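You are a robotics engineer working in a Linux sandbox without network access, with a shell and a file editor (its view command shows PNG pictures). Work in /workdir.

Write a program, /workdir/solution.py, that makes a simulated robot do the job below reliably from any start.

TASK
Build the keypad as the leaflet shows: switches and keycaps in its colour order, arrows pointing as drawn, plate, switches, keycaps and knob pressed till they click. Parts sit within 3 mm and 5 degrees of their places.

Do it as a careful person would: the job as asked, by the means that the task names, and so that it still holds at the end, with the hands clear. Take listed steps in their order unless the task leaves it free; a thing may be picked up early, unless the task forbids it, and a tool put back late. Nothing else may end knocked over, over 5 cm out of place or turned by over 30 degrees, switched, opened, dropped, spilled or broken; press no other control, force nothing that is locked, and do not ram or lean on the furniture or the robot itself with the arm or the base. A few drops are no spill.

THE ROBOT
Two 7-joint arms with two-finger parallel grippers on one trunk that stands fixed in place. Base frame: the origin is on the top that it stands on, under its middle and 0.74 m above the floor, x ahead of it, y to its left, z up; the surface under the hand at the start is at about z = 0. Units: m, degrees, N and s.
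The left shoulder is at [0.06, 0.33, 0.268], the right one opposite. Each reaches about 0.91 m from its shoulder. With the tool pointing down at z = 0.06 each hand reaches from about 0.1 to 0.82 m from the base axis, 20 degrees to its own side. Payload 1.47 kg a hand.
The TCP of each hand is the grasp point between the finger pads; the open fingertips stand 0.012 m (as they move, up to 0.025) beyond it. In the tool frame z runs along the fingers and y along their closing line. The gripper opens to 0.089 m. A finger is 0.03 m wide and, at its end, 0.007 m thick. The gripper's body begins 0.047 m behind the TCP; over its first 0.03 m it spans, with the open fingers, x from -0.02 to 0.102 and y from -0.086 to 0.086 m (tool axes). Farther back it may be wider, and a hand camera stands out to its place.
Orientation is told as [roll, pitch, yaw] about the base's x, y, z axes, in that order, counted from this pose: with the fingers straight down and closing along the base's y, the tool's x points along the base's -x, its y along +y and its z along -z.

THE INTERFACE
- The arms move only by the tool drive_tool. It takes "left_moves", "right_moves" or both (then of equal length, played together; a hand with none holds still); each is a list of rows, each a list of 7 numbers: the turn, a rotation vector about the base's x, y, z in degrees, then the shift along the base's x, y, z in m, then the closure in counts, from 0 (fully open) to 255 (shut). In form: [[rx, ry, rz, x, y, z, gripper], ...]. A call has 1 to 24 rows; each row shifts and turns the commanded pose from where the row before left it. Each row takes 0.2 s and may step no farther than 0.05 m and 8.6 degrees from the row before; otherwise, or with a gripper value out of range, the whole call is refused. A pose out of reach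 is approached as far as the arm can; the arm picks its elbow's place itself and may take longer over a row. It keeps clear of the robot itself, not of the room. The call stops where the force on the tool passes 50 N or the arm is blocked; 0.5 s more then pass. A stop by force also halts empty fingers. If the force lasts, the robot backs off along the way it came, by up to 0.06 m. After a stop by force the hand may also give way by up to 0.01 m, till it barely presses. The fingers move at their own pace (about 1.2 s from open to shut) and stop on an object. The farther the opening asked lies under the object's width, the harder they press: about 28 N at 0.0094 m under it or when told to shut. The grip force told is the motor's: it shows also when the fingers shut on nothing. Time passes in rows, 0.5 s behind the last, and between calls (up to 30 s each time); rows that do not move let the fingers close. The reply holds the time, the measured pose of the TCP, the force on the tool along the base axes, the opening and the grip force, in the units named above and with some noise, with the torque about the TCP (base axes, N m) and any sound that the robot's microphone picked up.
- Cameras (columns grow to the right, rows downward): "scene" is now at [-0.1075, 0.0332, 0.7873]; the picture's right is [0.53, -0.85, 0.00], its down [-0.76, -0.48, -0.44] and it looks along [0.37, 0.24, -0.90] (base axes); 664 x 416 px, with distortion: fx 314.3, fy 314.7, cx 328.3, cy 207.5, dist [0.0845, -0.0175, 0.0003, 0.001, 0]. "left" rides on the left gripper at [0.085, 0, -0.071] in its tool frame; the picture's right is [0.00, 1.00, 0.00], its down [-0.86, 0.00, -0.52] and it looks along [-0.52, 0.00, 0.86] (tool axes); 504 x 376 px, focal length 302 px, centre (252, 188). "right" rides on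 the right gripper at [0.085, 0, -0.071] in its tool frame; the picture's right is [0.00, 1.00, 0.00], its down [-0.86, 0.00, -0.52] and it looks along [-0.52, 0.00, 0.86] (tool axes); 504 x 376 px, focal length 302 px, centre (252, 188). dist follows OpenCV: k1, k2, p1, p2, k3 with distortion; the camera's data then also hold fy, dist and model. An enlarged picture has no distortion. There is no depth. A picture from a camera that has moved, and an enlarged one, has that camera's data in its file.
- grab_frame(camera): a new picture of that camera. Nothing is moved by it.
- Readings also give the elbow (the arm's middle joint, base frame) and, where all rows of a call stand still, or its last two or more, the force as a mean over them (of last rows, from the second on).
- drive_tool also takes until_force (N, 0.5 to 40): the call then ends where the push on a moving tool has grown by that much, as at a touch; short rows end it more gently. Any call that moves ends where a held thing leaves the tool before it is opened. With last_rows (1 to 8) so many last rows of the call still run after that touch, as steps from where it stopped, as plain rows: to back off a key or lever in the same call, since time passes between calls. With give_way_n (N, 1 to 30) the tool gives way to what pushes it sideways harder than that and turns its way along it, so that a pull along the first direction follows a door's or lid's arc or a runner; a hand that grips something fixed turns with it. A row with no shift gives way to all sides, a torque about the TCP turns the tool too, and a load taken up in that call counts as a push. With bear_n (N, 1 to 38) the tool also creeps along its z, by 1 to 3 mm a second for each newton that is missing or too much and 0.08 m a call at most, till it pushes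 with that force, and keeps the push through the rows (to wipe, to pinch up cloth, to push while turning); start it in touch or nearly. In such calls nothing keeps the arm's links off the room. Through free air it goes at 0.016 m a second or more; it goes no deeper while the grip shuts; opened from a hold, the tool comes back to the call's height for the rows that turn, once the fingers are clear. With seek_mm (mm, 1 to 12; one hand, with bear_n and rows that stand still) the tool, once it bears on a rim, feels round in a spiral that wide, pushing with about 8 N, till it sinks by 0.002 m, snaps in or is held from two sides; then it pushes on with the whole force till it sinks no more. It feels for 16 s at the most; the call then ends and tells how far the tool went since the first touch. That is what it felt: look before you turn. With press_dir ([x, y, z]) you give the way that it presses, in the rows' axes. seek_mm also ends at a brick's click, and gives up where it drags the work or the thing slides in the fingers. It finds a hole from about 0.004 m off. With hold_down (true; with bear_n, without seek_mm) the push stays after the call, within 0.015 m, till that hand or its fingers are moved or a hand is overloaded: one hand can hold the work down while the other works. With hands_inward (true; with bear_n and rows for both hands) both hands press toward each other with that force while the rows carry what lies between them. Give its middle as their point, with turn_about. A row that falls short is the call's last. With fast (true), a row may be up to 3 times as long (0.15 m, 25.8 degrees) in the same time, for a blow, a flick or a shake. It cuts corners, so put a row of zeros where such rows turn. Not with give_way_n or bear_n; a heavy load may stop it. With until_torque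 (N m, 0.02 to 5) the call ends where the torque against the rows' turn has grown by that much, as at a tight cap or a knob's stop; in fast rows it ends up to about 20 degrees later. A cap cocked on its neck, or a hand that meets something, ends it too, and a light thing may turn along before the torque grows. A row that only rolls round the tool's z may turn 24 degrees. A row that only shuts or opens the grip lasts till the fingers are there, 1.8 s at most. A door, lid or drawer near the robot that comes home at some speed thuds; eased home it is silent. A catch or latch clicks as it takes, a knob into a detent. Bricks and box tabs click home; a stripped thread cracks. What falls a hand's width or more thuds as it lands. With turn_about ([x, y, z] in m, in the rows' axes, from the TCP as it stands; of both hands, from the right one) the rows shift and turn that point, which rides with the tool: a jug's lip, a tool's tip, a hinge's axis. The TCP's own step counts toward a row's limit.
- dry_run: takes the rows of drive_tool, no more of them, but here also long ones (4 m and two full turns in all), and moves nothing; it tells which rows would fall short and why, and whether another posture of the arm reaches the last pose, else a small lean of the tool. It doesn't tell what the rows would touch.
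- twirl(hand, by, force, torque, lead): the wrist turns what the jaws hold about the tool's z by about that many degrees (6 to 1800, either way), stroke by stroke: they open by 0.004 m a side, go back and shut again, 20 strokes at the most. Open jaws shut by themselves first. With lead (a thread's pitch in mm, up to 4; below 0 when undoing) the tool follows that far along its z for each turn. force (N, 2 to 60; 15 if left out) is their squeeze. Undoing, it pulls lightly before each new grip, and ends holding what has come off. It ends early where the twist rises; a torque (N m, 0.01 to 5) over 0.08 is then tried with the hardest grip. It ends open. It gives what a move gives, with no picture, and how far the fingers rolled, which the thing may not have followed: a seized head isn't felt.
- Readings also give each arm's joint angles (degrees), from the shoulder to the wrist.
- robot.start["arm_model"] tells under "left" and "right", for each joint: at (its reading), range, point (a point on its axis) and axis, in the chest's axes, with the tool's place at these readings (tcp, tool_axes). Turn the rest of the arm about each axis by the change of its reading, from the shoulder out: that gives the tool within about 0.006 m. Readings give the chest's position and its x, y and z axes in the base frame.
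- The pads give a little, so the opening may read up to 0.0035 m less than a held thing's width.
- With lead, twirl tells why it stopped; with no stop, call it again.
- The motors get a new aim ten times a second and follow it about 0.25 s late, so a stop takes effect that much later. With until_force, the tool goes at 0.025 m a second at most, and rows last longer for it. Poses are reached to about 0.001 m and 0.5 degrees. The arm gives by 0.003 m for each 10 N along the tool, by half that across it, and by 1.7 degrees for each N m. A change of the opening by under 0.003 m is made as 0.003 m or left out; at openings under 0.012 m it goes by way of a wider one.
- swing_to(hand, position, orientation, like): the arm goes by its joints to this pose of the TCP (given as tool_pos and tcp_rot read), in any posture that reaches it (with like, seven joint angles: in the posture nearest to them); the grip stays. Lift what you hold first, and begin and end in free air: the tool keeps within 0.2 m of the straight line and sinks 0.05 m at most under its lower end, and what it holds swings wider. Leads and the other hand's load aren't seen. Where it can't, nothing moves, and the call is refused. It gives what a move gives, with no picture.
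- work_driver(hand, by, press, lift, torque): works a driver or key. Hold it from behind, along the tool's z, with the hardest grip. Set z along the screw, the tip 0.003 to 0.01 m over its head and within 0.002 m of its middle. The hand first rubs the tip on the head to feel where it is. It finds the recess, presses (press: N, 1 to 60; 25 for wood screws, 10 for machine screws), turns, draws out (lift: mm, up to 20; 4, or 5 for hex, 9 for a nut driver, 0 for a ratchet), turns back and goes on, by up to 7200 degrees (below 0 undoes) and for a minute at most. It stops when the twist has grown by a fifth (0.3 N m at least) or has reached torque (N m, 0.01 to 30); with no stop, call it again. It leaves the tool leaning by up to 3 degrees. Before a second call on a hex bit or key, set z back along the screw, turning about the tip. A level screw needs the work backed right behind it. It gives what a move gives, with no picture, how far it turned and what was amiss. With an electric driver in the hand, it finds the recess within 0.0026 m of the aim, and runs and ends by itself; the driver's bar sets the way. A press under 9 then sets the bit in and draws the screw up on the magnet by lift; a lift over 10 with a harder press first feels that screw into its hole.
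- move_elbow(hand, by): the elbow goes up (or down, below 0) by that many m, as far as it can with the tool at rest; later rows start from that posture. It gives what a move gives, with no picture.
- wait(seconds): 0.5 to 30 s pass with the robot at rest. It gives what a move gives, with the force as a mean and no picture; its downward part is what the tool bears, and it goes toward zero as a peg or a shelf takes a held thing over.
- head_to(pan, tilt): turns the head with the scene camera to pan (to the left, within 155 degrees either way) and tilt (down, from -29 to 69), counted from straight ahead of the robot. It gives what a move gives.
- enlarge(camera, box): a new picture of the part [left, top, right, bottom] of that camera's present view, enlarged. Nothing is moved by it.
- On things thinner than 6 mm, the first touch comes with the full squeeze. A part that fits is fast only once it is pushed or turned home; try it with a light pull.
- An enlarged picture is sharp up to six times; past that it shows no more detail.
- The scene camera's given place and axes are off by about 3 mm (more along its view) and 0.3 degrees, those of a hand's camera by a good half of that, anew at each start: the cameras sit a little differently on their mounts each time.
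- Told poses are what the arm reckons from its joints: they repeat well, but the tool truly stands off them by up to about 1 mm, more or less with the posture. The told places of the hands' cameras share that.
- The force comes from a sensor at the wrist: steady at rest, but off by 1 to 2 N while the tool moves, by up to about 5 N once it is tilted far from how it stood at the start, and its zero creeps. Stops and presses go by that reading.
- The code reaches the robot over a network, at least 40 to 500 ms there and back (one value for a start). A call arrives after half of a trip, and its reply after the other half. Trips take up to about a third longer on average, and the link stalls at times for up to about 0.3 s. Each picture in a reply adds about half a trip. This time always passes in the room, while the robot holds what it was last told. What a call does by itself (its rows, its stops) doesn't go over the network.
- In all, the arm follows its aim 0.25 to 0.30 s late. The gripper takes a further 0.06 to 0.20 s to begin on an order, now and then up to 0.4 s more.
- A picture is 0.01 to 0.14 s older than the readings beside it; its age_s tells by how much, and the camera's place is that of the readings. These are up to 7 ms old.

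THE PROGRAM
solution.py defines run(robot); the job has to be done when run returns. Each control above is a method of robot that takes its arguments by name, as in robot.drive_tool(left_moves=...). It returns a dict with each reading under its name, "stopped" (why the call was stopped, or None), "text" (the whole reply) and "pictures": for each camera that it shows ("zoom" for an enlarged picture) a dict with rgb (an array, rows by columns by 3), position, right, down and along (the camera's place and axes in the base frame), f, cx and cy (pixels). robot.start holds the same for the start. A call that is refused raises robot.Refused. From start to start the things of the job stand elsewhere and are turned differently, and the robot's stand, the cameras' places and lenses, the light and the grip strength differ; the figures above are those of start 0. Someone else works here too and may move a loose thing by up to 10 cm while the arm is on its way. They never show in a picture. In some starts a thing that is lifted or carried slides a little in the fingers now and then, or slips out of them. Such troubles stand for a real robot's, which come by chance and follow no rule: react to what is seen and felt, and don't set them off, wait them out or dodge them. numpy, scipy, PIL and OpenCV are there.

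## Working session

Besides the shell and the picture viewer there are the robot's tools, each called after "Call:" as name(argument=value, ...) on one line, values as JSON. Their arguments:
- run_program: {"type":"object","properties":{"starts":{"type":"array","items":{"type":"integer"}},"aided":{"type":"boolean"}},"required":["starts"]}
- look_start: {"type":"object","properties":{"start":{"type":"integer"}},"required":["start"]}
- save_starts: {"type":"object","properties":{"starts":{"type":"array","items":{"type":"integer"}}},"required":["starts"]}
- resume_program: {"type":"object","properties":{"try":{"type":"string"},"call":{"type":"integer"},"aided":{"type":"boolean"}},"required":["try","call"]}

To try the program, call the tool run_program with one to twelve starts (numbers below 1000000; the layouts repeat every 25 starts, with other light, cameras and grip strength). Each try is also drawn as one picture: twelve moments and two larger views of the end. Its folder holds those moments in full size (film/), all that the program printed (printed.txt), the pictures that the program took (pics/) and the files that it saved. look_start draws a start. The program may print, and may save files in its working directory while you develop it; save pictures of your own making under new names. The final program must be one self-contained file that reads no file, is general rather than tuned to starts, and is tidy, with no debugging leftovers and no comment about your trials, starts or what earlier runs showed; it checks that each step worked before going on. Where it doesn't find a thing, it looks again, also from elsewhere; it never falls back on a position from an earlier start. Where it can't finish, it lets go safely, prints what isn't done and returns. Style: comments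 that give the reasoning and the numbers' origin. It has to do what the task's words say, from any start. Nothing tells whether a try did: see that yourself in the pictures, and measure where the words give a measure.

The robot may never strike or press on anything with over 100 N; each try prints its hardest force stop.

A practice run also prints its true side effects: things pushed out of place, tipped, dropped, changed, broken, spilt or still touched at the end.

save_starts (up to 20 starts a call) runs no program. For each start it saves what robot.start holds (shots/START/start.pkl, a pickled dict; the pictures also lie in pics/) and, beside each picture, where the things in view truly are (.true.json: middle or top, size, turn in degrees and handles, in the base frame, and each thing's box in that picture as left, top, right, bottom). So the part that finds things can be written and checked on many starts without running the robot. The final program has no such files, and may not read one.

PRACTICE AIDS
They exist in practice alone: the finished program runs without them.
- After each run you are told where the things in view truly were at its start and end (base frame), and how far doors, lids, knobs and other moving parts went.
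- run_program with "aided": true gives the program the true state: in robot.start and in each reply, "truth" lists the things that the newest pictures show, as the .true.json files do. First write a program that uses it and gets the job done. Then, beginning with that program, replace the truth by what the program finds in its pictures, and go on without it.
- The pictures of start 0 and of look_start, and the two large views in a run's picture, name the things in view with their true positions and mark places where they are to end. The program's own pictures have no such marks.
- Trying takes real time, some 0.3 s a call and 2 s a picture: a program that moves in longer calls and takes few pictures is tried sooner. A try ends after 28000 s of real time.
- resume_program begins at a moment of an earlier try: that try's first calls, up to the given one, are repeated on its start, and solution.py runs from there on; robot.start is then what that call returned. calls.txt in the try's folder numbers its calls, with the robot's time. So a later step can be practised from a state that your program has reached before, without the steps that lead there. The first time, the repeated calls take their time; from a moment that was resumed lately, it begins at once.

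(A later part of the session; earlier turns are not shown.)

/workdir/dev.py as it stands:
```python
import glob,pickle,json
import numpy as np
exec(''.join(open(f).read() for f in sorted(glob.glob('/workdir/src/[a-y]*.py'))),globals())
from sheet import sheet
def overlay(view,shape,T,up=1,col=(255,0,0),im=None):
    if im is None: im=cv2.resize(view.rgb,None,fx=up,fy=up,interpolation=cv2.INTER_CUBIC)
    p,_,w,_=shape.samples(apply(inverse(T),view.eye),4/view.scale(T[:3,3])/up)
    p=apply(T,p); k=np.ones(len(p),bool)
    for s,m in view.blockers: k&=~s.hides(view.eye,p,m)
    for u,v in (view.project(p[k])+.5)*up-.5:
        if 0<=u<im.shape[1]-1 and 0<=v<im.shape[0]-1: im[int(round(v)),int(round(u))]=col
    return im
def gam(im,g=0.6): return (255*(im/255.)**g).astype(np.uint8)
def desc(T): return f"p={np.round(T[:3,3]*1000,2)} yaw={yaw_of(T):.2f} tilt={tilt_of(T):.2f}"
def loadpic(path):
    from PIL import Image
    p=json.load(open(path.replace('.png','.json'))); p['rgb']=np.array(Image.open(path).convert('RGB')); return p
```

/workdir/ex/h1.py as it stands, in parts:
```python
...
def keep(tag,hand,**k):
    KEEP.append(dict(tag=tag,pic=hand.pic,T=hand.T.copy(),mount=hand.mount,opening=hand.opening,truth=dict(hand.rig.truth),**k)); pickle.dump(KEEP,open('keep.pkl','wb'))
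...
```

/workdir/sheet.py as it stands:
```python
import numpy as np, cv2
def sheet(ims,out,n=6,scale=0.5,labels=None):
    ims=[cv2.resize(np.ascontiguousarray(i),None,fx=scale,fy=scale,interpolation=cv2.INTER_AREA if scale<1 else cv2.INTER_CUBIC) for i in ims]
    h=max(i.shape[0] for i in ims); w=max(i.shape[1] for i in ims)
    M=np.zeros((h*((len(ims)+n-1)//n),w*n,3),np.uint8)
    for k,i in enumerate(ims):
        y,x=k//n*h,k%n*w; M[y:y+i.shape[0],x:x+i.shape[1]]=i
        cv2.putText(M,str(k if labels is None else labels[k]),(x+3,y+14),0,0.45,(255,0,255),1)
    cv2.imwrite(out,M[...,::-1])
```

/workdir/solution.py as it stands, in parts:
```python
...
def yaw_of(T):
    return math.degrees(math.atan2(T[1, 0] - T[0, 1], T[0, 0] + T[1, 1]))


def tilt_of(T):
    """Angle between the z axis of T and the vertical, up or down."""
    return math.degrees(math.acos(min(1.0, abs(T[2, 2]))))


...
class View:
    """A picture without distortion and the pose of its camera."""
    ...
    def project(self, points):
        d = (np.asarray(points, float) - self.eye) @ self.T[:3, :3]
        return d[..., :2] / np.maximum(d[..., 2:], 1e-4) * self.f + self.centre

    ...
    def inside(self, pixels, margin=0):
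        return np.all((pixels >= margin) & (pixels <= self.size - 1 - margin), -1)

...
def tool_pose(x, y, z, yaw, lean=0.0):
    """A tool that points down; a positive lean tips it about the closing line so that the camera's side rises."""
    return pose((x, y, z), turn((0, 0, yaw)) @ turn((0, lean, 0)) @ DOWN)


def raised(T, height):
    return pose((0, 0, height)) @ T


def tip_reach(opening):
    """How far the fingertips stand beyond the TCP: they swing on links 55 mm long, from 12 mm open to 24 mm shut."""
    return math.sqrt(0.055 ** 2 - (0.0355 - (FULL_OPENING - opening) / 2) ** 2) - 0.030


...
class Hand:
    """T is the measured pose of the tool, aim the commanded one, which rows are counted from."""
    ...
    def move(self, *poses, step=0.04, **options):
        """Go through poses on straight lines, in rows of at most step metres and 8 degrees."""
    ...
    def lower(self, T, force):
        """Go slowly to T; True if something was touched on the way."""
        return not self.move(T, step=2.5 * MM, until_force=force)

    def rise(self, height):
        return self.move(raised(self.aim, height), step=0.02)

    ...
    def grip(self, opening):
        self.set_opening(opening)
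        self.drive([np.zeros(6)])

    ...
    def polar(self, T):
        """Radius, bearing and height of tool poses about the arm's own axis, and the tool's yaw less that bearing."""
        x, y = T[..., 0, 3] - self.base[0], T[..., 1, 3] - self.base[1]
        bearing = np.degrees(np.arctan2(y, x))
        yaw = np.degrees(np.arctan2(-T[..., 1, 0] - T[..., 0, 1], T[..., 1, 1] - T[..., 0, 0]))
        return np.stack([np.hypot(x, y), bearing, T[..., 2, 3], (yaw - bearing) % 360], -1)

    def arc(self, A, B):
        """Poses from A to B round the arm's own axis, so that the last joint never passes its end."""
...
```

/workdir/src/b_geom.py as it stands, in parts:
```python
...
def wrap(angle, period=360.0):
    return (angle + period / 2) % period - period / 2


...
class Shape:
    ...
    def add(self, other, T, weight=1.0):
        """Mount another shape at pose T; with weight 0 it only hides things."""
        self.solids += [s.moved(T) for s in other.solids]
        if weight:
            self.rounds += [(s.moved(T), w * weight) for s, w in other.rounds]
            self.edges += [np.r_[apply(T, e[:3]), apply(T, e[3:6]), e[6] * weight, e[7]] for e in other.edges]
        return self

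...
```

View /workdir/v/a.png

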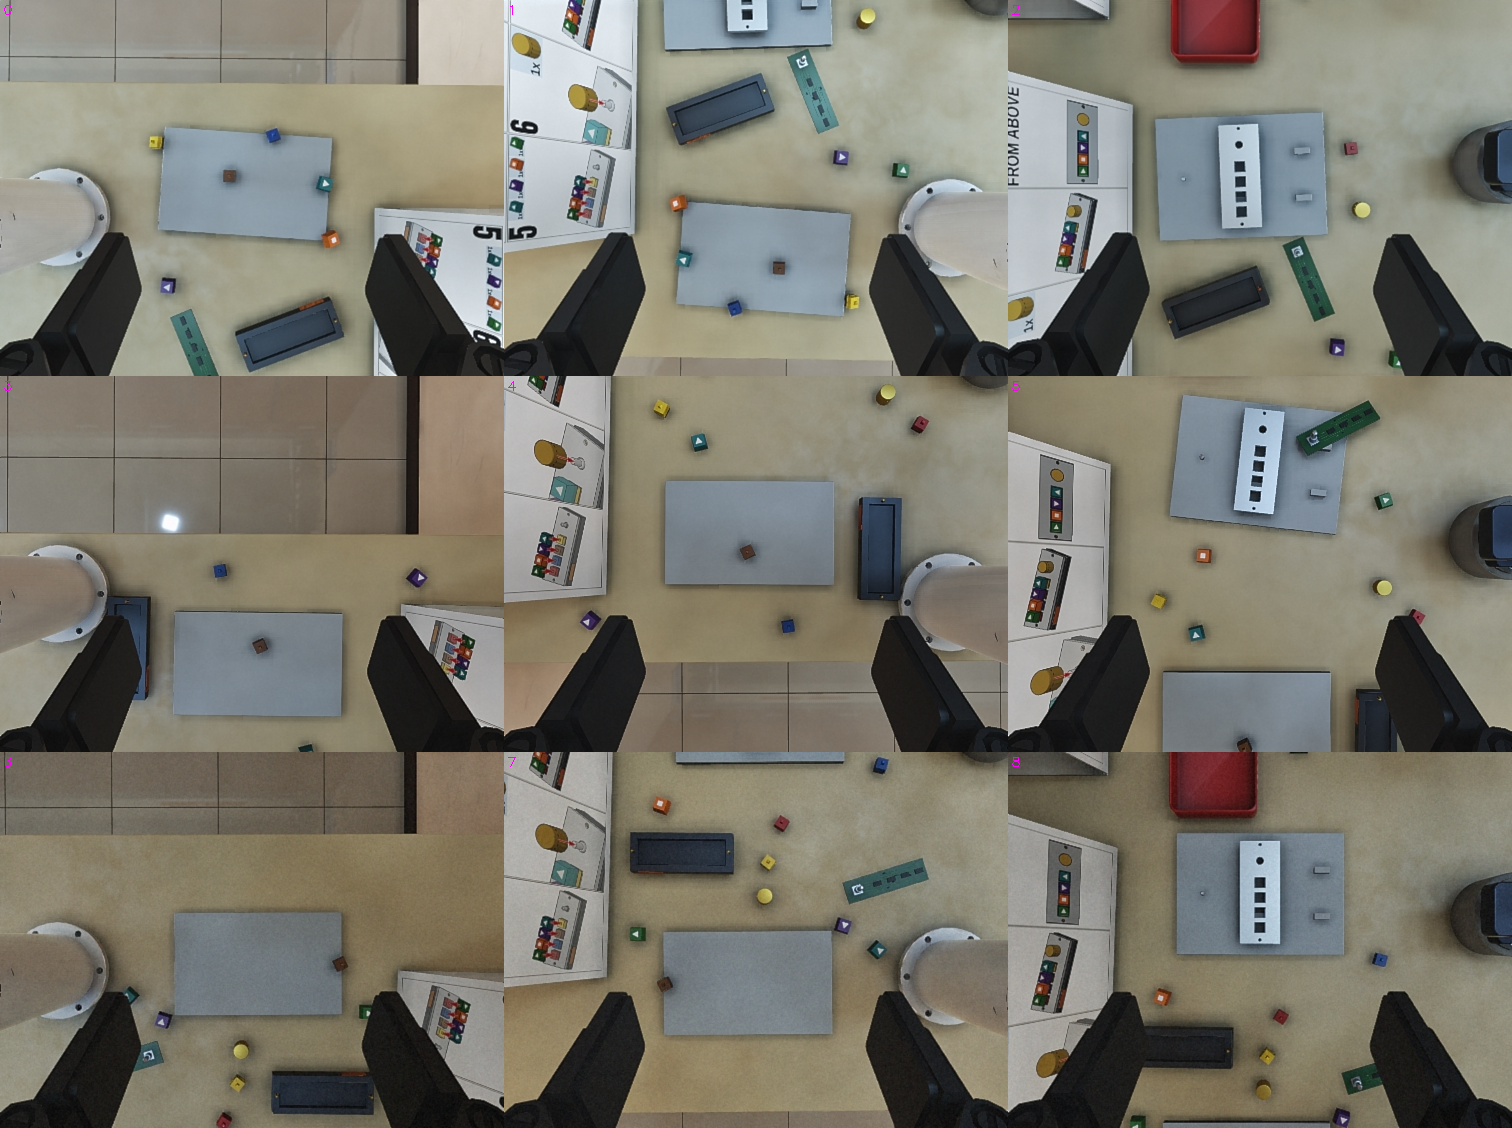

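```bash
cd /workdir && cat > ex/m1.py <<'E'
def run(robot):
    L=Hand(robot,'left'); R=Hand(robot,'right')
    R.move(*R.arc(R.aim,raised(R.aim,.04))); R.move(*R.arc(R.aim,tool_pose(.3,-.5,.34,R.polar(R.T)[3]-35)))
    c=(.359,.181); yaw=-159+180
    yaw=-159
    L.move(*L.arc(L.aim,tool_pose(*c,.12,yaw)))
    L.grip(.07)
    L.lower(tool_pose(*c,.004+tip_reach(.05),yaw),6)
    L.grip(.04); print('open',L.opening)
    L.rise(.05)
    G=tool_pose(.30,.25,.004+tip_reach(.05)+.05,yaw+45)
    L.move(G); print(L.lower(raised(G,-.055),5),desc(L.T))
    L.grip(.07); L.rise(.1)
def desc(T): return f"p={np.round(T[:3,3]*1000,2)} yaw={yaw_of(T):.2f} tilt={tilt_of(T):.2f}"
E
cat src/[a-e]*.py ex/m1.py > solution.py
cat > t2.py <<'E'
from dev import *
lin=lambda x:(np.asarray(x,float)/255)**2.2
rows={}
for s in range(12):
    d=pickle.load(open(f'runs/021_start{s}/survey.pkl','rb'))
    meds=[]
    for v in d['views']:
        V=View(v['pic'],v['T']@v['mount'])
        X,Y=np.meshgrid(np.arange(.12,.40,.004),np.arange(-.1,.40,.004)); P=np.stack([X,Y,0*X],-1).reshape(-1,3)
        px=V.project(P); k=V.inside(px,2)&(px[:,1]<230); c=V.rgb[px[k,1].round().astype(int),px[k,0].round().astype(int)].astype(float)
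        w=(c[:,0]-c[:,2])/c.sum(1); k=(w>.04)&(w<.2)
        meds.append(np.median(c[k],0))
    print(s,np.round(meds).astype(int).tolist(),np.round([m/m[1] for m in meds],3)[:,[0,2]].tolist())
E
python3 t2.py
```

```text
0 [[140, 136, 111], [146, 143, 119], [133, 130, 110]] [[1.029, 0.816], [1.021, 0.832], [1.023, 0.846]]
1 [[156, 149, 127], [155, 153, 132], [149, 145, 126]] [[1.047, 0.852], [1.013, 0.863], [1.028, 0.869]]
2 [[140, 131, 105], [145, 139, 117], [151, 145, 122]] [[1.069, 0.802], [1.043, 0.842], [1.041, 0.841]]
3 [[96, 91, 78], [125, 120, 100], [113, 109, 95]] [[1.055, 0.857], [1.042, 0.833], [1.037, 0.872]]
4 [[114, 109, 92], [133, 130, 110], [119, 116, 98]] [[1.046, 0.844], [1.023, 0.846], [1.026, 0.845]]
5 [[142, 139, 115], [138, 136, 114], [153, 153, 132]] [[1.022, 0.827], [1.015, 0.838], [1.0, 0.863]]
6 [[102, 96, 79], [138, 136, 116], [142, 140, 118]] [[1.062, 0.823], [1.015, 0.853], [1.014, 0.843]]
7 [[119, 109, 91], [131, 122, 103], [149, 145, 129]] [[1.092, 0.835], [1.074, 0.844], [1.028, 0.89]]
8 [[152, 147, 127], [158, 156, 133], [151, 149, 129]] [[1.034, 0.864], [1.013, 0.853], [1.013, 0.866]]
9 [[138, 129, 105], [146, 142, 122], [145, 141, 121]] [[1.07, 0.814], [1.028, 0.859], [1.028, 0.858]]
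10 [[127, 117, 94], [140, 134, 112], [136, 132, 113]] [[1.085, 0.803], [1.045, 0.836], [1.03, 0.856]]
11 [[147, 140, 108], [156, 152, 121], [167, 165, 136]] [[1.05, 0.771], [1.026, 0.796], [1.012, 0.824]]/workdir/t2.py:11: RuntimeWarning: invalid value encountered in divide
  w=(c[:,0]-c[:,2])/c.sum(1); k=(w>.04)&(w<.2)
```

Call:
run_program(starts=[8])

```text
start 8: the program ran to its end; ended at 38 s after 13 calls; force stops 0; side effects: none; picture: runs/022_start8/film.png
truly, at the start (base frame, m): keypad case middle [0.359, 0.181, 0.01], turned -159.0 degrees; keypad board middle [0.238, 0.153, 0.01], turned -67.0 degrees; switch plate middle [0.328, 0.018, 0.017], turned -87.0 degrees; red key switch middle [0.185, -0.02, 0.008], turned 98.0 degrees; green keycap middle [0.122, 0.256, 0.006], turned -96.0 degrees; orange keycap middle [0.412, 0.304, 0.01], turned 21.0 degrees; purple keycap middle [0.2, 0.241, 0.006], turned -95.0 degrees; teal keycap middle [0.404, 0.375, 0.012], turned -106.0 degrees; volume knob middle [0.172, 0.06, 0.008], turned -92.0 degrees; leaflet middle [0.567, 0.134, 0.133], turned -90.0 degrees; plate holder middle [0.328, 0.018, 0.007], turned -87.0 degrees; switch holder middle [0.301, 0.375, 0.003], turned -93.0 degrees; phone case pack middle [0.798, -0.034, 0.248], turned -90.0 degrees; scrap tray middle [0.36, -0.19, 0.013], turned -90.0 degrees; earphone pack middle [0.787, -0.187, 0.248], turned -90.0 degrees; holder pack middle [0.8, -0.034, 0.488], turned -90.0 degrees
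truly, at the end (base frame, m): keypad case middle [0.301, 0.251, 0.014], turned -114.0 degrees; keypad board middle [0.238, 0.153, 0.01], turned -67.0 degrees; switch plate middle [0.328, 0.018, 0.017], turned -87.0 degrees; red key switch middle [0.185, -0.02, 0.008], turned 98.0 degrees; brown key switch middle [0.28, 0.385, 0.014], turned 89.0 degrees; green keycap middle [0.122, 0.256, 0.006], turned -96.0 degrees; orange keycap middle [0.412, 0.304, 0.01], turned 21.0 degrees; purple keycap middle [0.2, 0.241, 0.006], turned -95.0 degrees; teal keycap middle [0.404, 0.375, 0.012], turned -106.0 degrees; volume knob middle [0.172, 0.06, 0.008], turned -92.0 degrees; switch holder middle [0.301, 0.375, 0.003], turned -93.0 degrees; plate holder middle [0.328, 0.018, 0.007], turned -87.0 degrees; leaflet middle [0.567, 0.134, 0.133], turned -90.0 degrees; clear dome middle [0.395, -0.503, 0.026], turned -90.0 degrees; camera parts holder middle [0.33, -0.545, 0.003], turned -90.0 degrees; leaflet middle [0.599, -0.4, 0.133], turned -90.0 degrees
open 0.0502
True p=[299.9 250.3  30.8] yaw=119.23 tilt=0.22
```

```bash
cd /workdir && cat > t3.py <<'E'
from dev import *
lin=lambda x:(np.asarray(x,float)/255)**2.2
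rows={}
for s in range(12):
    d=pickle.load(open(f'runs/021_start{s}/survey.pkl','rb'))
    for v in d['views']:
        V=View(v['pic'],v['T']@v['mount'])
        X,Y=np.meshgrid(np.arange(.12,.40,.004),np.arange(-.1,.40,.004)); P=np.stack([X,Y,0*X],-1).reshape(-1,3)
        px=V.project(P); k=V.inside(px,2)&(px[:,1]<230); c=V.rgb[px[k,1].round().astype(int),px[k,0].round().astype(int)].astype(float)+1
        w=(c[:,0]-c[:,2])/c.sum(1); k=(w>.04)&(w<.2)
        tab=np.median(c[k],0); 
        img=V.rgb/tab*np.array([1.03,1,.85])
        for t in v['truth']:
            n=t['name']
            if any(k in n for k in('key','knob','plate','lens','switch holder','tray')):
                cen=np.array(t['centre']); cen[2]=t['foot_top_z'][1]-.003
                if 'board' in n: cen[2]=t['foot_top_z'][0]+.002
                a=np.radians(t['yaw']); R=np.array([[np.cos(a),-np.sin(a)],[np.sin(a),np.cos(a)]])
                g=np.stack(np.meshgrid(np.linspace(-.38,.38,9),np.linspace(-.38,.38,9)),-1).reshape(-1,2)
                if 'cap' in n: g=g[np.abs(g).max(1)>.3]
                P=np.c_[cen[:2]+(g*t['size'][:2])@R.T,np.full(len(g),cen[2])]
                px=V.project(P)
                if V.inside(px,2).all() and px[:,1].max()<235:
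                    rows.setdefault(n,[]).append(np.median(img[px[:,1].round().astype(int),px[:,0].round().astype(int)],0))
for n,r in rows.items():
    r=np.array(r); 
    out=f'{n:18s} n={len(r):2d} rgb={np.round(np.median(r,0),2)} lum[{r.mean(1).min():.2f},{r.mean(1).max():.2f}]'
    for g in (1,2.2):
        q=r**g; a=q[:,0]-(q[:,1]+q[:,2])/2; b=(q[:,1]-q[:,2])*.866; h=np.degrees(np.arctan2(b,a)); m=np.median(h); h=m+wrap(h-m); c=np.hypot(a,b)
        out+=f' | g{g} hue {m:.0f} [{h.min():.0f},{h.max():.0f}] chroma {np.median(c):.2f} [{c.min():.2f},{c.max():.2f}]'
    print(out)
E
python3 t3.py
```

```text
green keycap       n=13 rgb=[0.37 0.65 0.45] lum[0.40,0.60] | g1 hue 142 [103,156] chroma 0.24 [0.19,0.28] | g2.2 hue 137 [107,151] chroma 0.25 [0.17,0.30]
orange keycap      n=13 rgb=[1.05 0.65 0.37] lum[0.54,1.08] | g1 hue 21 [14,24] chroma 0.57 [0.42,0.77] | g2.2 hue 13 [8,16] chroma 0.91 [0.66,1.48]
switch holder      n= 7 rgb=[0.96 1.06 1.16] lum[0.91,1.21] | g1 hue -158 [-160,-150] chroma 0.17 [0.10,0.20] | g2.2 hue -157 [-159,-148] chroma 0.41 [0.20,0.55]
keypad case        n=12 rgb=[0.38 0.48 0.6 ] lum[0.33,0.62] | g1 hue -147 [-150,-143] chroma 0.20 [0.11,0.30] | g2.2 hue -142 [-146,-140] chroma 0.19 [0.06,0.38]
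red key switch     n=12 rgb=[0.79 0.36 0.4 ] lum[0.39,0.64] | g1 hue -4 [-12,1] chroma 0.42 [0.31,0.53] | g2.2 hue -2 [-9,0] chroma 0.46 [0.40,0.56]
blue key switch    n=14 rgb=[0.25 0.42 0.82] lum[0.44,0.77] | g1 hue -137 [-140,-135] chroma 0.46 [0.38,0.67] | g2.2 hue -129 [-132,-128] chroma 0.52 [0.35,1.20]
brown key switch   n=12 rgb=[0.57 0.48 0.42] lum[0.35,0.59] | g1 hue 18 [-12,28] chroma 0.14 [0.02,0.26] | g2.2 hue 15 [-12,24] chroma 0.13 [0.02,0.30]
yellow key switch  n=13 rgb=[1.25 1.14 0.6 ] lum[0.79,1.12] | g1 hue 53 [50,57] chroma 0.66 [0.45,0.77] | g2.2 hue 51 [44,56] chroma 1.22 [0.86,1.70]
purple keycap      n=12 rgb=[0.49 0.41 0.73] lum[0.37,0.60] | g1 hue -108 [-114,-99] chroma 0.28 [0.15,0.42] | g2.2 hue -111 [-115,-105] chroma 0.30 [0.16,0.55]
teal keycap        n=13 rgb=[0.34 0.68 0.72] lum[0.41,0.74] | g1 hue -173 [-177,-170] chroma 0.37 [0.24,0.42] | g2.2 hue -170 [-176,-167] chroma 0.37 [0.16,0.55]
volume knob        n=14 rgb=[1.32 1.3  0.74] lum[0.61,1.38] | g1 hue 58 [45,61] chroma 0.58 [0.47,0.64] | g2.2 hue 58 [38,61] chroma 1.29 [0.51,1.75]
keypad board       n=12 rgb=[0.39 0.63 0.58] lum[0.32,0.78] | g1 hue 165 [149,183] chroma 0.24 [0.18,0.35] | g2.2 hue 161 [141,184] chroma 0.22 [0.12,0.53]
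switch plate       n=11 rgb=[1.32 1.45 1.56] lum[1.24,1.67] | g1 hue -157 [-164,-153] chroma 0.18 [0.14,0.29] | g2.2 hue -155 [-163,-151] chroma 0.64 [0.40,1.17]
plate holder       n= 8 rgb=[0.87 0.99 1.07] lum[0.92,1.09] | g1 hue -156 [-158,-154] chroma 0.16 [0.13,0.20] | g2.2 hue -154 [-157,-152] chroma 0.33 [0.26,0.48]
scrap tray         n= 4 rgb=[0.88 0.39 0.43] lum[0.51,0.61] | g1 hue -5 [-7,-4] chroma 0.49 [0.44,0.50] | g2.2 hue -3 [-4,-2] chroma 0.63 [0.52,0.71]
new lens           n= 1 rgb=[0.42 0.53 0.88] lum[0.61,0.61] | g1 hue -132 [-132,-132] chroma 0.42 [0.42,0.42] | g2.2 hue -128 [-128,-128] chroma 0.57 [0.57,0.57]
```

```bash
cd /workdir && sed -i 's/np.array(\[1.03,1,.85\])/np.array([1.13,1,.79])/; s/for g in (1,2.2)/for g in (1,)/' t3.py && python3 t3.py && cat > t4.py <<'E'
from dev import *
# table colour in close views versus the survey of the same start
for r in ('013','016','019'):
    K=pickle.load(open(f'runs/{r}_start8/keep.pkl','rb'))
    ims=[]
    for k in K[:14]:
        pic=k[1] if isinstance(k,(tuple,list)) else k['pic']; tag=k[0] if isinstance(k,(tuple,list)) else k['tag']
        c=pic['rgb'].reshape(-1,3).astype(float)+1; w=(c[:,0]-c[:,2])/c.sum(1); m=(w>.03)&(w<.15)&(c.sum(1)>200)
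        if m.mean()>.1:
            t=np.median(c[m],0); print(r,tag,round(pic['f']),round(m.mean(),2),t,np.round(t/t[1],3))
E
python3 t4.py
```

```text
green keycap       n=13 rgb=[0.41 0.65 0.42] lum[0.40,0.61] | g1 hue 126 [88,139] chroma 0.21 [0.17,0.27]
orange keycap      n=13 rgb=[1.15 0.65 0.34] lum[0.57,1.11] | g1 hue 19 [15,22] chroma 0.71 [0.55,0.91]
switch holder      n= 7 rgb=[1.05 1.06 1.08] lum[0.92,1.22] | g1 hue 75 [47,224] chroma 0.03 [0.02,0.04]
keypad case        n=12 rgb=[0.42 0.48 0.56] lum[0.33,0.62] | g1 hue -147 [-151,-139] chroma 0.14 [0.06,0.21]
red key switch     n=12 rgb=[0.87 0.36 0.37] lum[0.41,0.65] | g1 hue -0 [-4,2] chroma 0.51 [0.40,0.62]
blue key switch    n=14 rgb=[0.28 0.42 0.76] lum[0.43,0.76] | g1 hue -137 [-140,-135] chroma 0.38 [0.31,0.56]
brown key switch   n=12 rgb=[0.63 0.48 0.39] lum[0.36,0.60] | g1 hue 19 [17,25] chroma 0.21 [0.09,0.35]
yellow key switch  n=13 rgb=[1.37 1.14 0.55] lum[0.82,1.15] | g1 hue 47 [45,49] chroma 0.78 [0.56,0.90]
purple keycap      n=12 rgb=[0.54 0.41 0.68] lum[0.37,0.60] | g1 hue -94 [-102,-78] chroma 0.23 [0.11,0.35]
teal keycap        n=13 rgb=[0.37 0.68 0.67] lum[0.41,0.73] | g1 hue 175 [175,182] chroma 0.28 [0.19,0.35]
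volume knob        n=14 rgb=[1.45 1.3  0.69] lum[0.63,1.41] | g1 hue 49 [40,51] chroma 0.72 [0.55,0.77]
keypad board       n=12 rgb=[0.43 0.63 0.54] lum[0.31,0.78] | g1 hue 157 [140,172] chroma 0.21 [0.15,0.27]
switch plate       n=11 rgb=[1.45 1.45 1.45] lum[1.24,1.68] | g1 hue 40 [25,202] chroma 0.05 [0.02,0.09]
plate holder       n= 8 rgb=[0.95 0.99 0.99] lum[0.93,1.09] | g1 hue -30 [-206,125] chroma 0.02 [0.01,0.06]
scrap tray         n= 4 rgb=[0.97 0.39 0.4 ] lum[0.53,0.63] | g1 hue -1 [-3,-1] chroma 0.59 [0.53,0.61]
new lens           n= 1 rgb=[0.47 0.53 0.82] lum[0.60,0.60] | g1 hue -129 [-129,-129] chroma 0.33 [0.33,0.33]
013 case 412 0.5 [153. 152. 130.] [1.007 1.    0.855]
013 keypad board 623 0.54 [142. 137. 115.] [1.036 1.    0.839]
013 board held 485 0.52 [139. 136. 112.] [1.022 1.    0.824]
013 board in 502 0.55 [167. 163. 135.] [1.025 1.    0.828]
013 plate held 302 0.48 [154. 152. 130.] [1.013 1.    0.855]
013 plate in 421 0.47 [158. 157. 136.] [1.006 1.    0.866]
013 red key switch 1800 0.65 [142. 138. 117.] [1.029 1.    0.848]
013 purple keycap 1810 0.67 [121. 116.  98.] [1.043 1.    0.845]
013 volume knob 1800 0.59 [131. 127. 105.] [1.031 1.    0.827]
016 plate in 423 0.46 [160. 159. 138.] [1.006 1.    0.868]
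016 blue key switch 1800 0.12 [142. 138. 115.] [1.029 1.    0.833]
016 teal keycap 1800 0.29 [127. 125. 107.] [1.016 1.    0.856]
019 cap held 1718 0.13 [145. 141. 118.] [1.028 1.    0.837]
```

```bash
cd /workdir && cat ex/h1.py | sed -n 1,200p | grep -n "def press" -A28; cat > t5.py <<'E'
from dev import *
ims=[];lab=[]
for s in (0,3,5,8):
    d=pickle.load(open(f'runs/021_start{s}/survey.pkl','rb')); done=set()
    for v in d['views']:
        for t,p,T in v['zooms']:
            if t['name'] in done: continue
            done.add(t['name']); im=p['rgb']
            im=im[88:288,152:352] if t['size'][0]<.05 else cv2.resize(im[:,64:440],(200,200),interpolation=cv2.INTER_AREA)
            ims.append(im); lab.append(f"{s} {t['name'][:10]} {t['tilt']}")
sheet(ims,'v/a.png',10,.75,lab)
E
python3 t5.py
```

```text
(no output)
```

View /workdir/v/a.png

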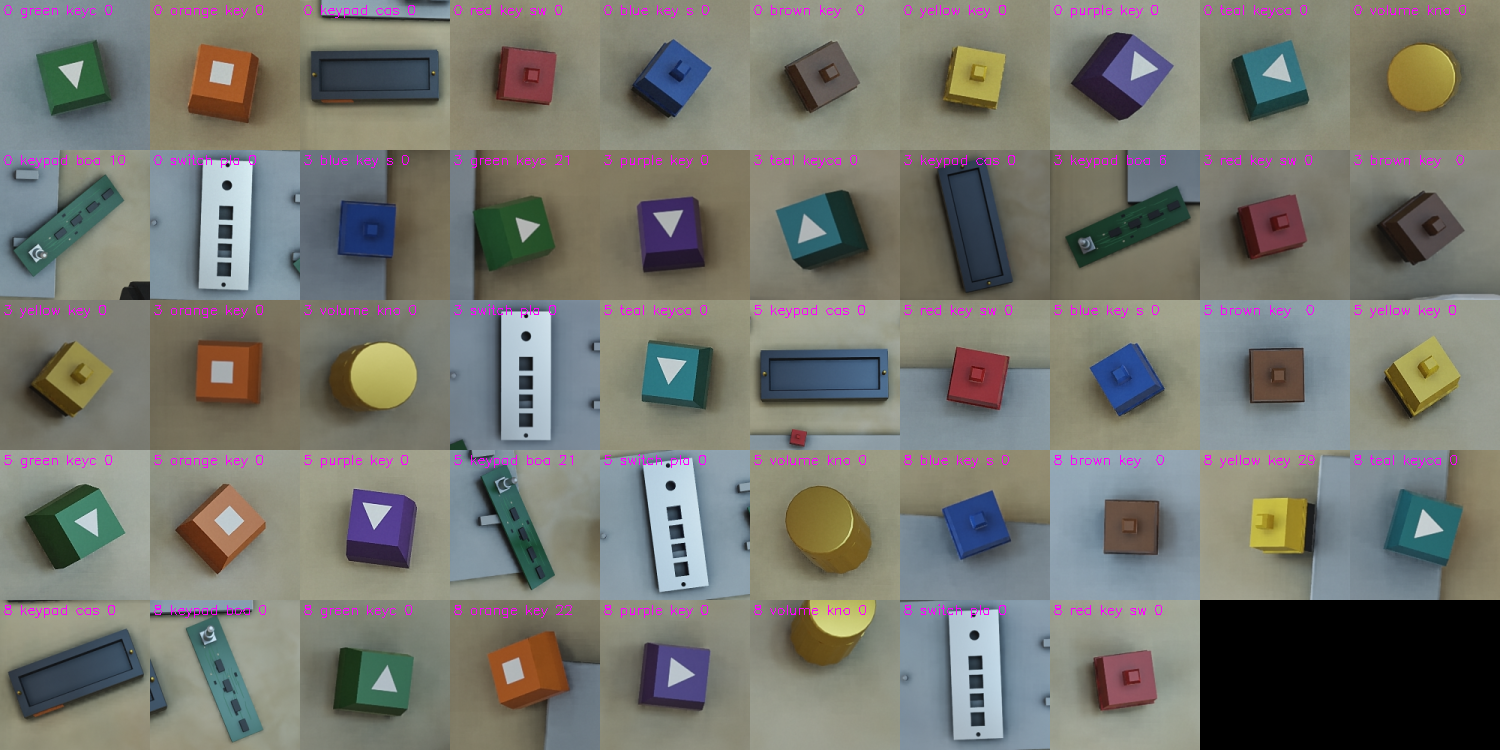

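```bash
cd /workdir && cat ex/h1.py | head -120; grep -n "snap" -B12 -A8 ex/pc.py | head -120
```

```text
DOWN = np.diag([-1.0, 1.0, -1.0])
FULL_OPENING = 0.0888
def tool_pose(x, y, z, yaw): return pose((x, y, z), turn((0, 0, yaw)) @ DOWN)
def heading(T): return yaw_of(T @ pose(rotation=DOWN))
def tip_reach(opening):
    return 0.055 * math.cos(math.asin((0.035465 - (FULL_OPENING - opening) / 2) / 0.055)) - 0.030039
def finger_marks():
    shape=Shape()
    for y in (1,-1):
        for a,b,side in (((-10,44.4,10.99),(10,44.4,10.99),1),((15,52.14,-4),(15,52.14,7),-1),((14.95,46.6,11.2),(14.95,50.6,11.2),1),((-14.28,44.4,-8),(-14.28,44.4,5),1)):
            shape.line(np.array(a)*(1,y,1)*MM,np.array(b)*(1,y,1)*MM,1,side*y)
    return shape
import pickle
LOG=open('log.txt','w')
def P(*a): print(*a,file=LOG,flush=True)
class Hand:
    def __init__(s,rig,name):
        s.rig=rig; s.name=name; s.base=np.array([.06,.33 if name=='left' else -.33]); s.counts=0
        s.read(rig.robot.start)
        if 'pictures' in rig.robot.start and name in rig.robot.start['pictures']:
            s.told=inverse(s.T)@camera_pose(rig.robot.start['pictures'][name]); s.mount=s.told.copy()
    def read(s,r):
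        n=s.name
        if n+'_tool_pos' not in r: return
        s.T=pose(r[n+'_tool_pos'],Rotation.from_euler('xyz',r[n+'_tcp_rot'],degrees=True).as_matrix()@DOWN)
        s.opening=r[n+'_opening']; s.force=np.array(r.get(n+'_mean force',r[n+'_wrist_force'])); s.joints=r[n+'_joint angles']
    def drive(s,rows,**o):
        for i in range(0,len(rows),24):
            r=s.rig.call('drive_tool',**{s.name+'_moves':[[*map(float,w),s.counts] for w in rows[i:i+24]]},**o)
            if r['stopped']: break
        return r
    def rows(s,poses,step=0.045):
        rows=[];A=s.T
        for B in poses:
            d=np.r_[rotation_between(A,B),B[:3,3]-A[:3,3]]; n=max(1,math.ceil(np.linalg.norm(d[:3])/8),math.ceil(np.linalg.norm(d[3:])/step))
            rows+=[d/n]*n; A=B
        return rows
    def move(s,*poses,step=0.045,**o): return s.drive(s.rows(poses,step),**o)
    def shift(s,d,step=0.045,**o): return s.move(pose(d)@s.T,step=step,**o)
    def polar(s,T):
        d=T[:2,3]-s.base; az=math.degrees(math.atan2(d[1],d[0])); h=heading(T)
        return np.array([np.hypot(*d),az,T[2,3],(h-az)%360]), rotation_between(pose(rotation=DOWN),flat(0,0,0,-h)@T)
    def travel(s,T):
        a,la=s.polar(s.T); b,lb=s.polar(T); n=int(max(abs(b[1]-a[1])/5,abs(b[3]+b[1]-a[3]-a[1])/7.5,1))+1; out=[]
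        for t in np.arange(1,n+1)/n:
            r,az,z,u=a+(b-a)*t; out.append(pose((*(s.base+r*np.array([math.cos(math.radians(az)),math.sin(math.radians(az))])),z),turn((0,0,az+u))@turn(la+(lb-la)*t)@DOWN))
        return s.move(*out)
    def grip(s,op):
        s.counts=int(round(255*(1-op/FULL_OPENING))); return s.drive([np.zeros(6)])
    def look(s,pts,box=None,margin=1.25):
        if box is None:
            d=apply(inverse(s.T@s.mount),pts); uv=d[:,:2]/d[:,2:]*301.6+(252,188); lo,hi=uv.min(0),uv.max(0)
            w=min(252,max(42,(hi-lo)[0]/2*margin,(hi-lo)[1]/2*margin*504/376)); h=np.array([w,w*376/504]); c=np.clip((lo+hi)/2,h,(504,376)-h)
            box=[int(round(v)) for v in (*(c-h),*(c+h))]
        r=s.rig.call('enlarge',camera=s.name,box=box); p=r['pictures']['zoom']
        s.T=camera_pose(p)@inverse(s.told); s.pic=p
        return View(p,s.T@s.mount)
    def calibrate(s):
        s.look(None,[72,110,432,376]); T,q=fit(View(s.pic,s.told),finger_marks(),np.eye(4),firm=(.004,.004,.004,.01,.01,.05),reaches=(14,10,6,4,3))
        s.mount=inverse(T)@s.told; P('calib',np.round(T[:3,3]*1000,2),q)
    def show(s,tag=''):
        r=s.rig.r; P(tag,'#',s.rig.n,'t',r.get('t'),np.round(s.T[:3,3]*1000,1),round(heading(s.T),1),round(tilt_of(s.T),1),'F',s.force,'M',r.get(s.name+'_moment'),'op',s.opening,r.get(s.name+'_gripper_force'),(r.get('stopped') or '')[:70],[(k,v) for k,v in r.items() if not k.startswith(('left_','right_','chest','head','left joints','right joints','stopped')) and k not in('t','text','stopped','pictures','truth')])
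class Rig:
    def __init__(s,robot):
        s.robot=robot; s.n=0; s.r=robot.start; s.truth={}; s.hands={n:Hand(s,n) for n in('left','right')}; s.note(robot.start)
    def note(s,r):
        for t in r.get('truth',[]): s.truth[t['name']]=t
    def call(s,name,**k):
        r=getattr(s.robot,name)(**k); s.n+=1; s.note(r)
        if 'left_tool_pos' in r: s.r=r
        if r.get('heard'): P('HEARD',s.n,r['heard'])
        for h in s.hands.values(): h.read(r)
        return r
    def where(s,name):
        t=s.truth[name]; return flat(t['centre'][0],t['centre'][1],t['foot_top_z'][0],t['yaw'])
def desc(T): return f"p={np.round(T[:3,3]*1000,2)} yaw={yaw_of(T):.2f} tilt={tilt_of(T):.2f}"
def best_fit(v,sh,T,firm,d=1.5,n=1):
    c=[fit(v,sh,pose((i*d*MM,j*d*MM,0))@T,firm,reaches=(14,10,6,4,3,3),prior=T) for i in range(-n,n+1) for j in range(-n,n+1)]
    return max(c,key=lambda r:r[1])
def fingers(hand,opening):
    t=tip_reach(opening)/MM+1; o=opening/2/MM
    return [(Solid(rect(30,8,t-60,0,y*(o+4)),rect(30,8,t,0,y*(o+4))).moved(hand.T),0.3*MM) for y in(1,-1)]
KEEP=[]
def keep(tag,hand,**k):
    KEEP.append(dict(tag=tag,pic=hand.pic,T=hand.T.copy(),mount=hand.mount,opening=hand.opening,truth=dict(hand.rig.truth),**k)); pickle.dump(KEEP,open('keep.pkl','wb'))
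FL=(.01,.01,.002,.3,.3,10)
```

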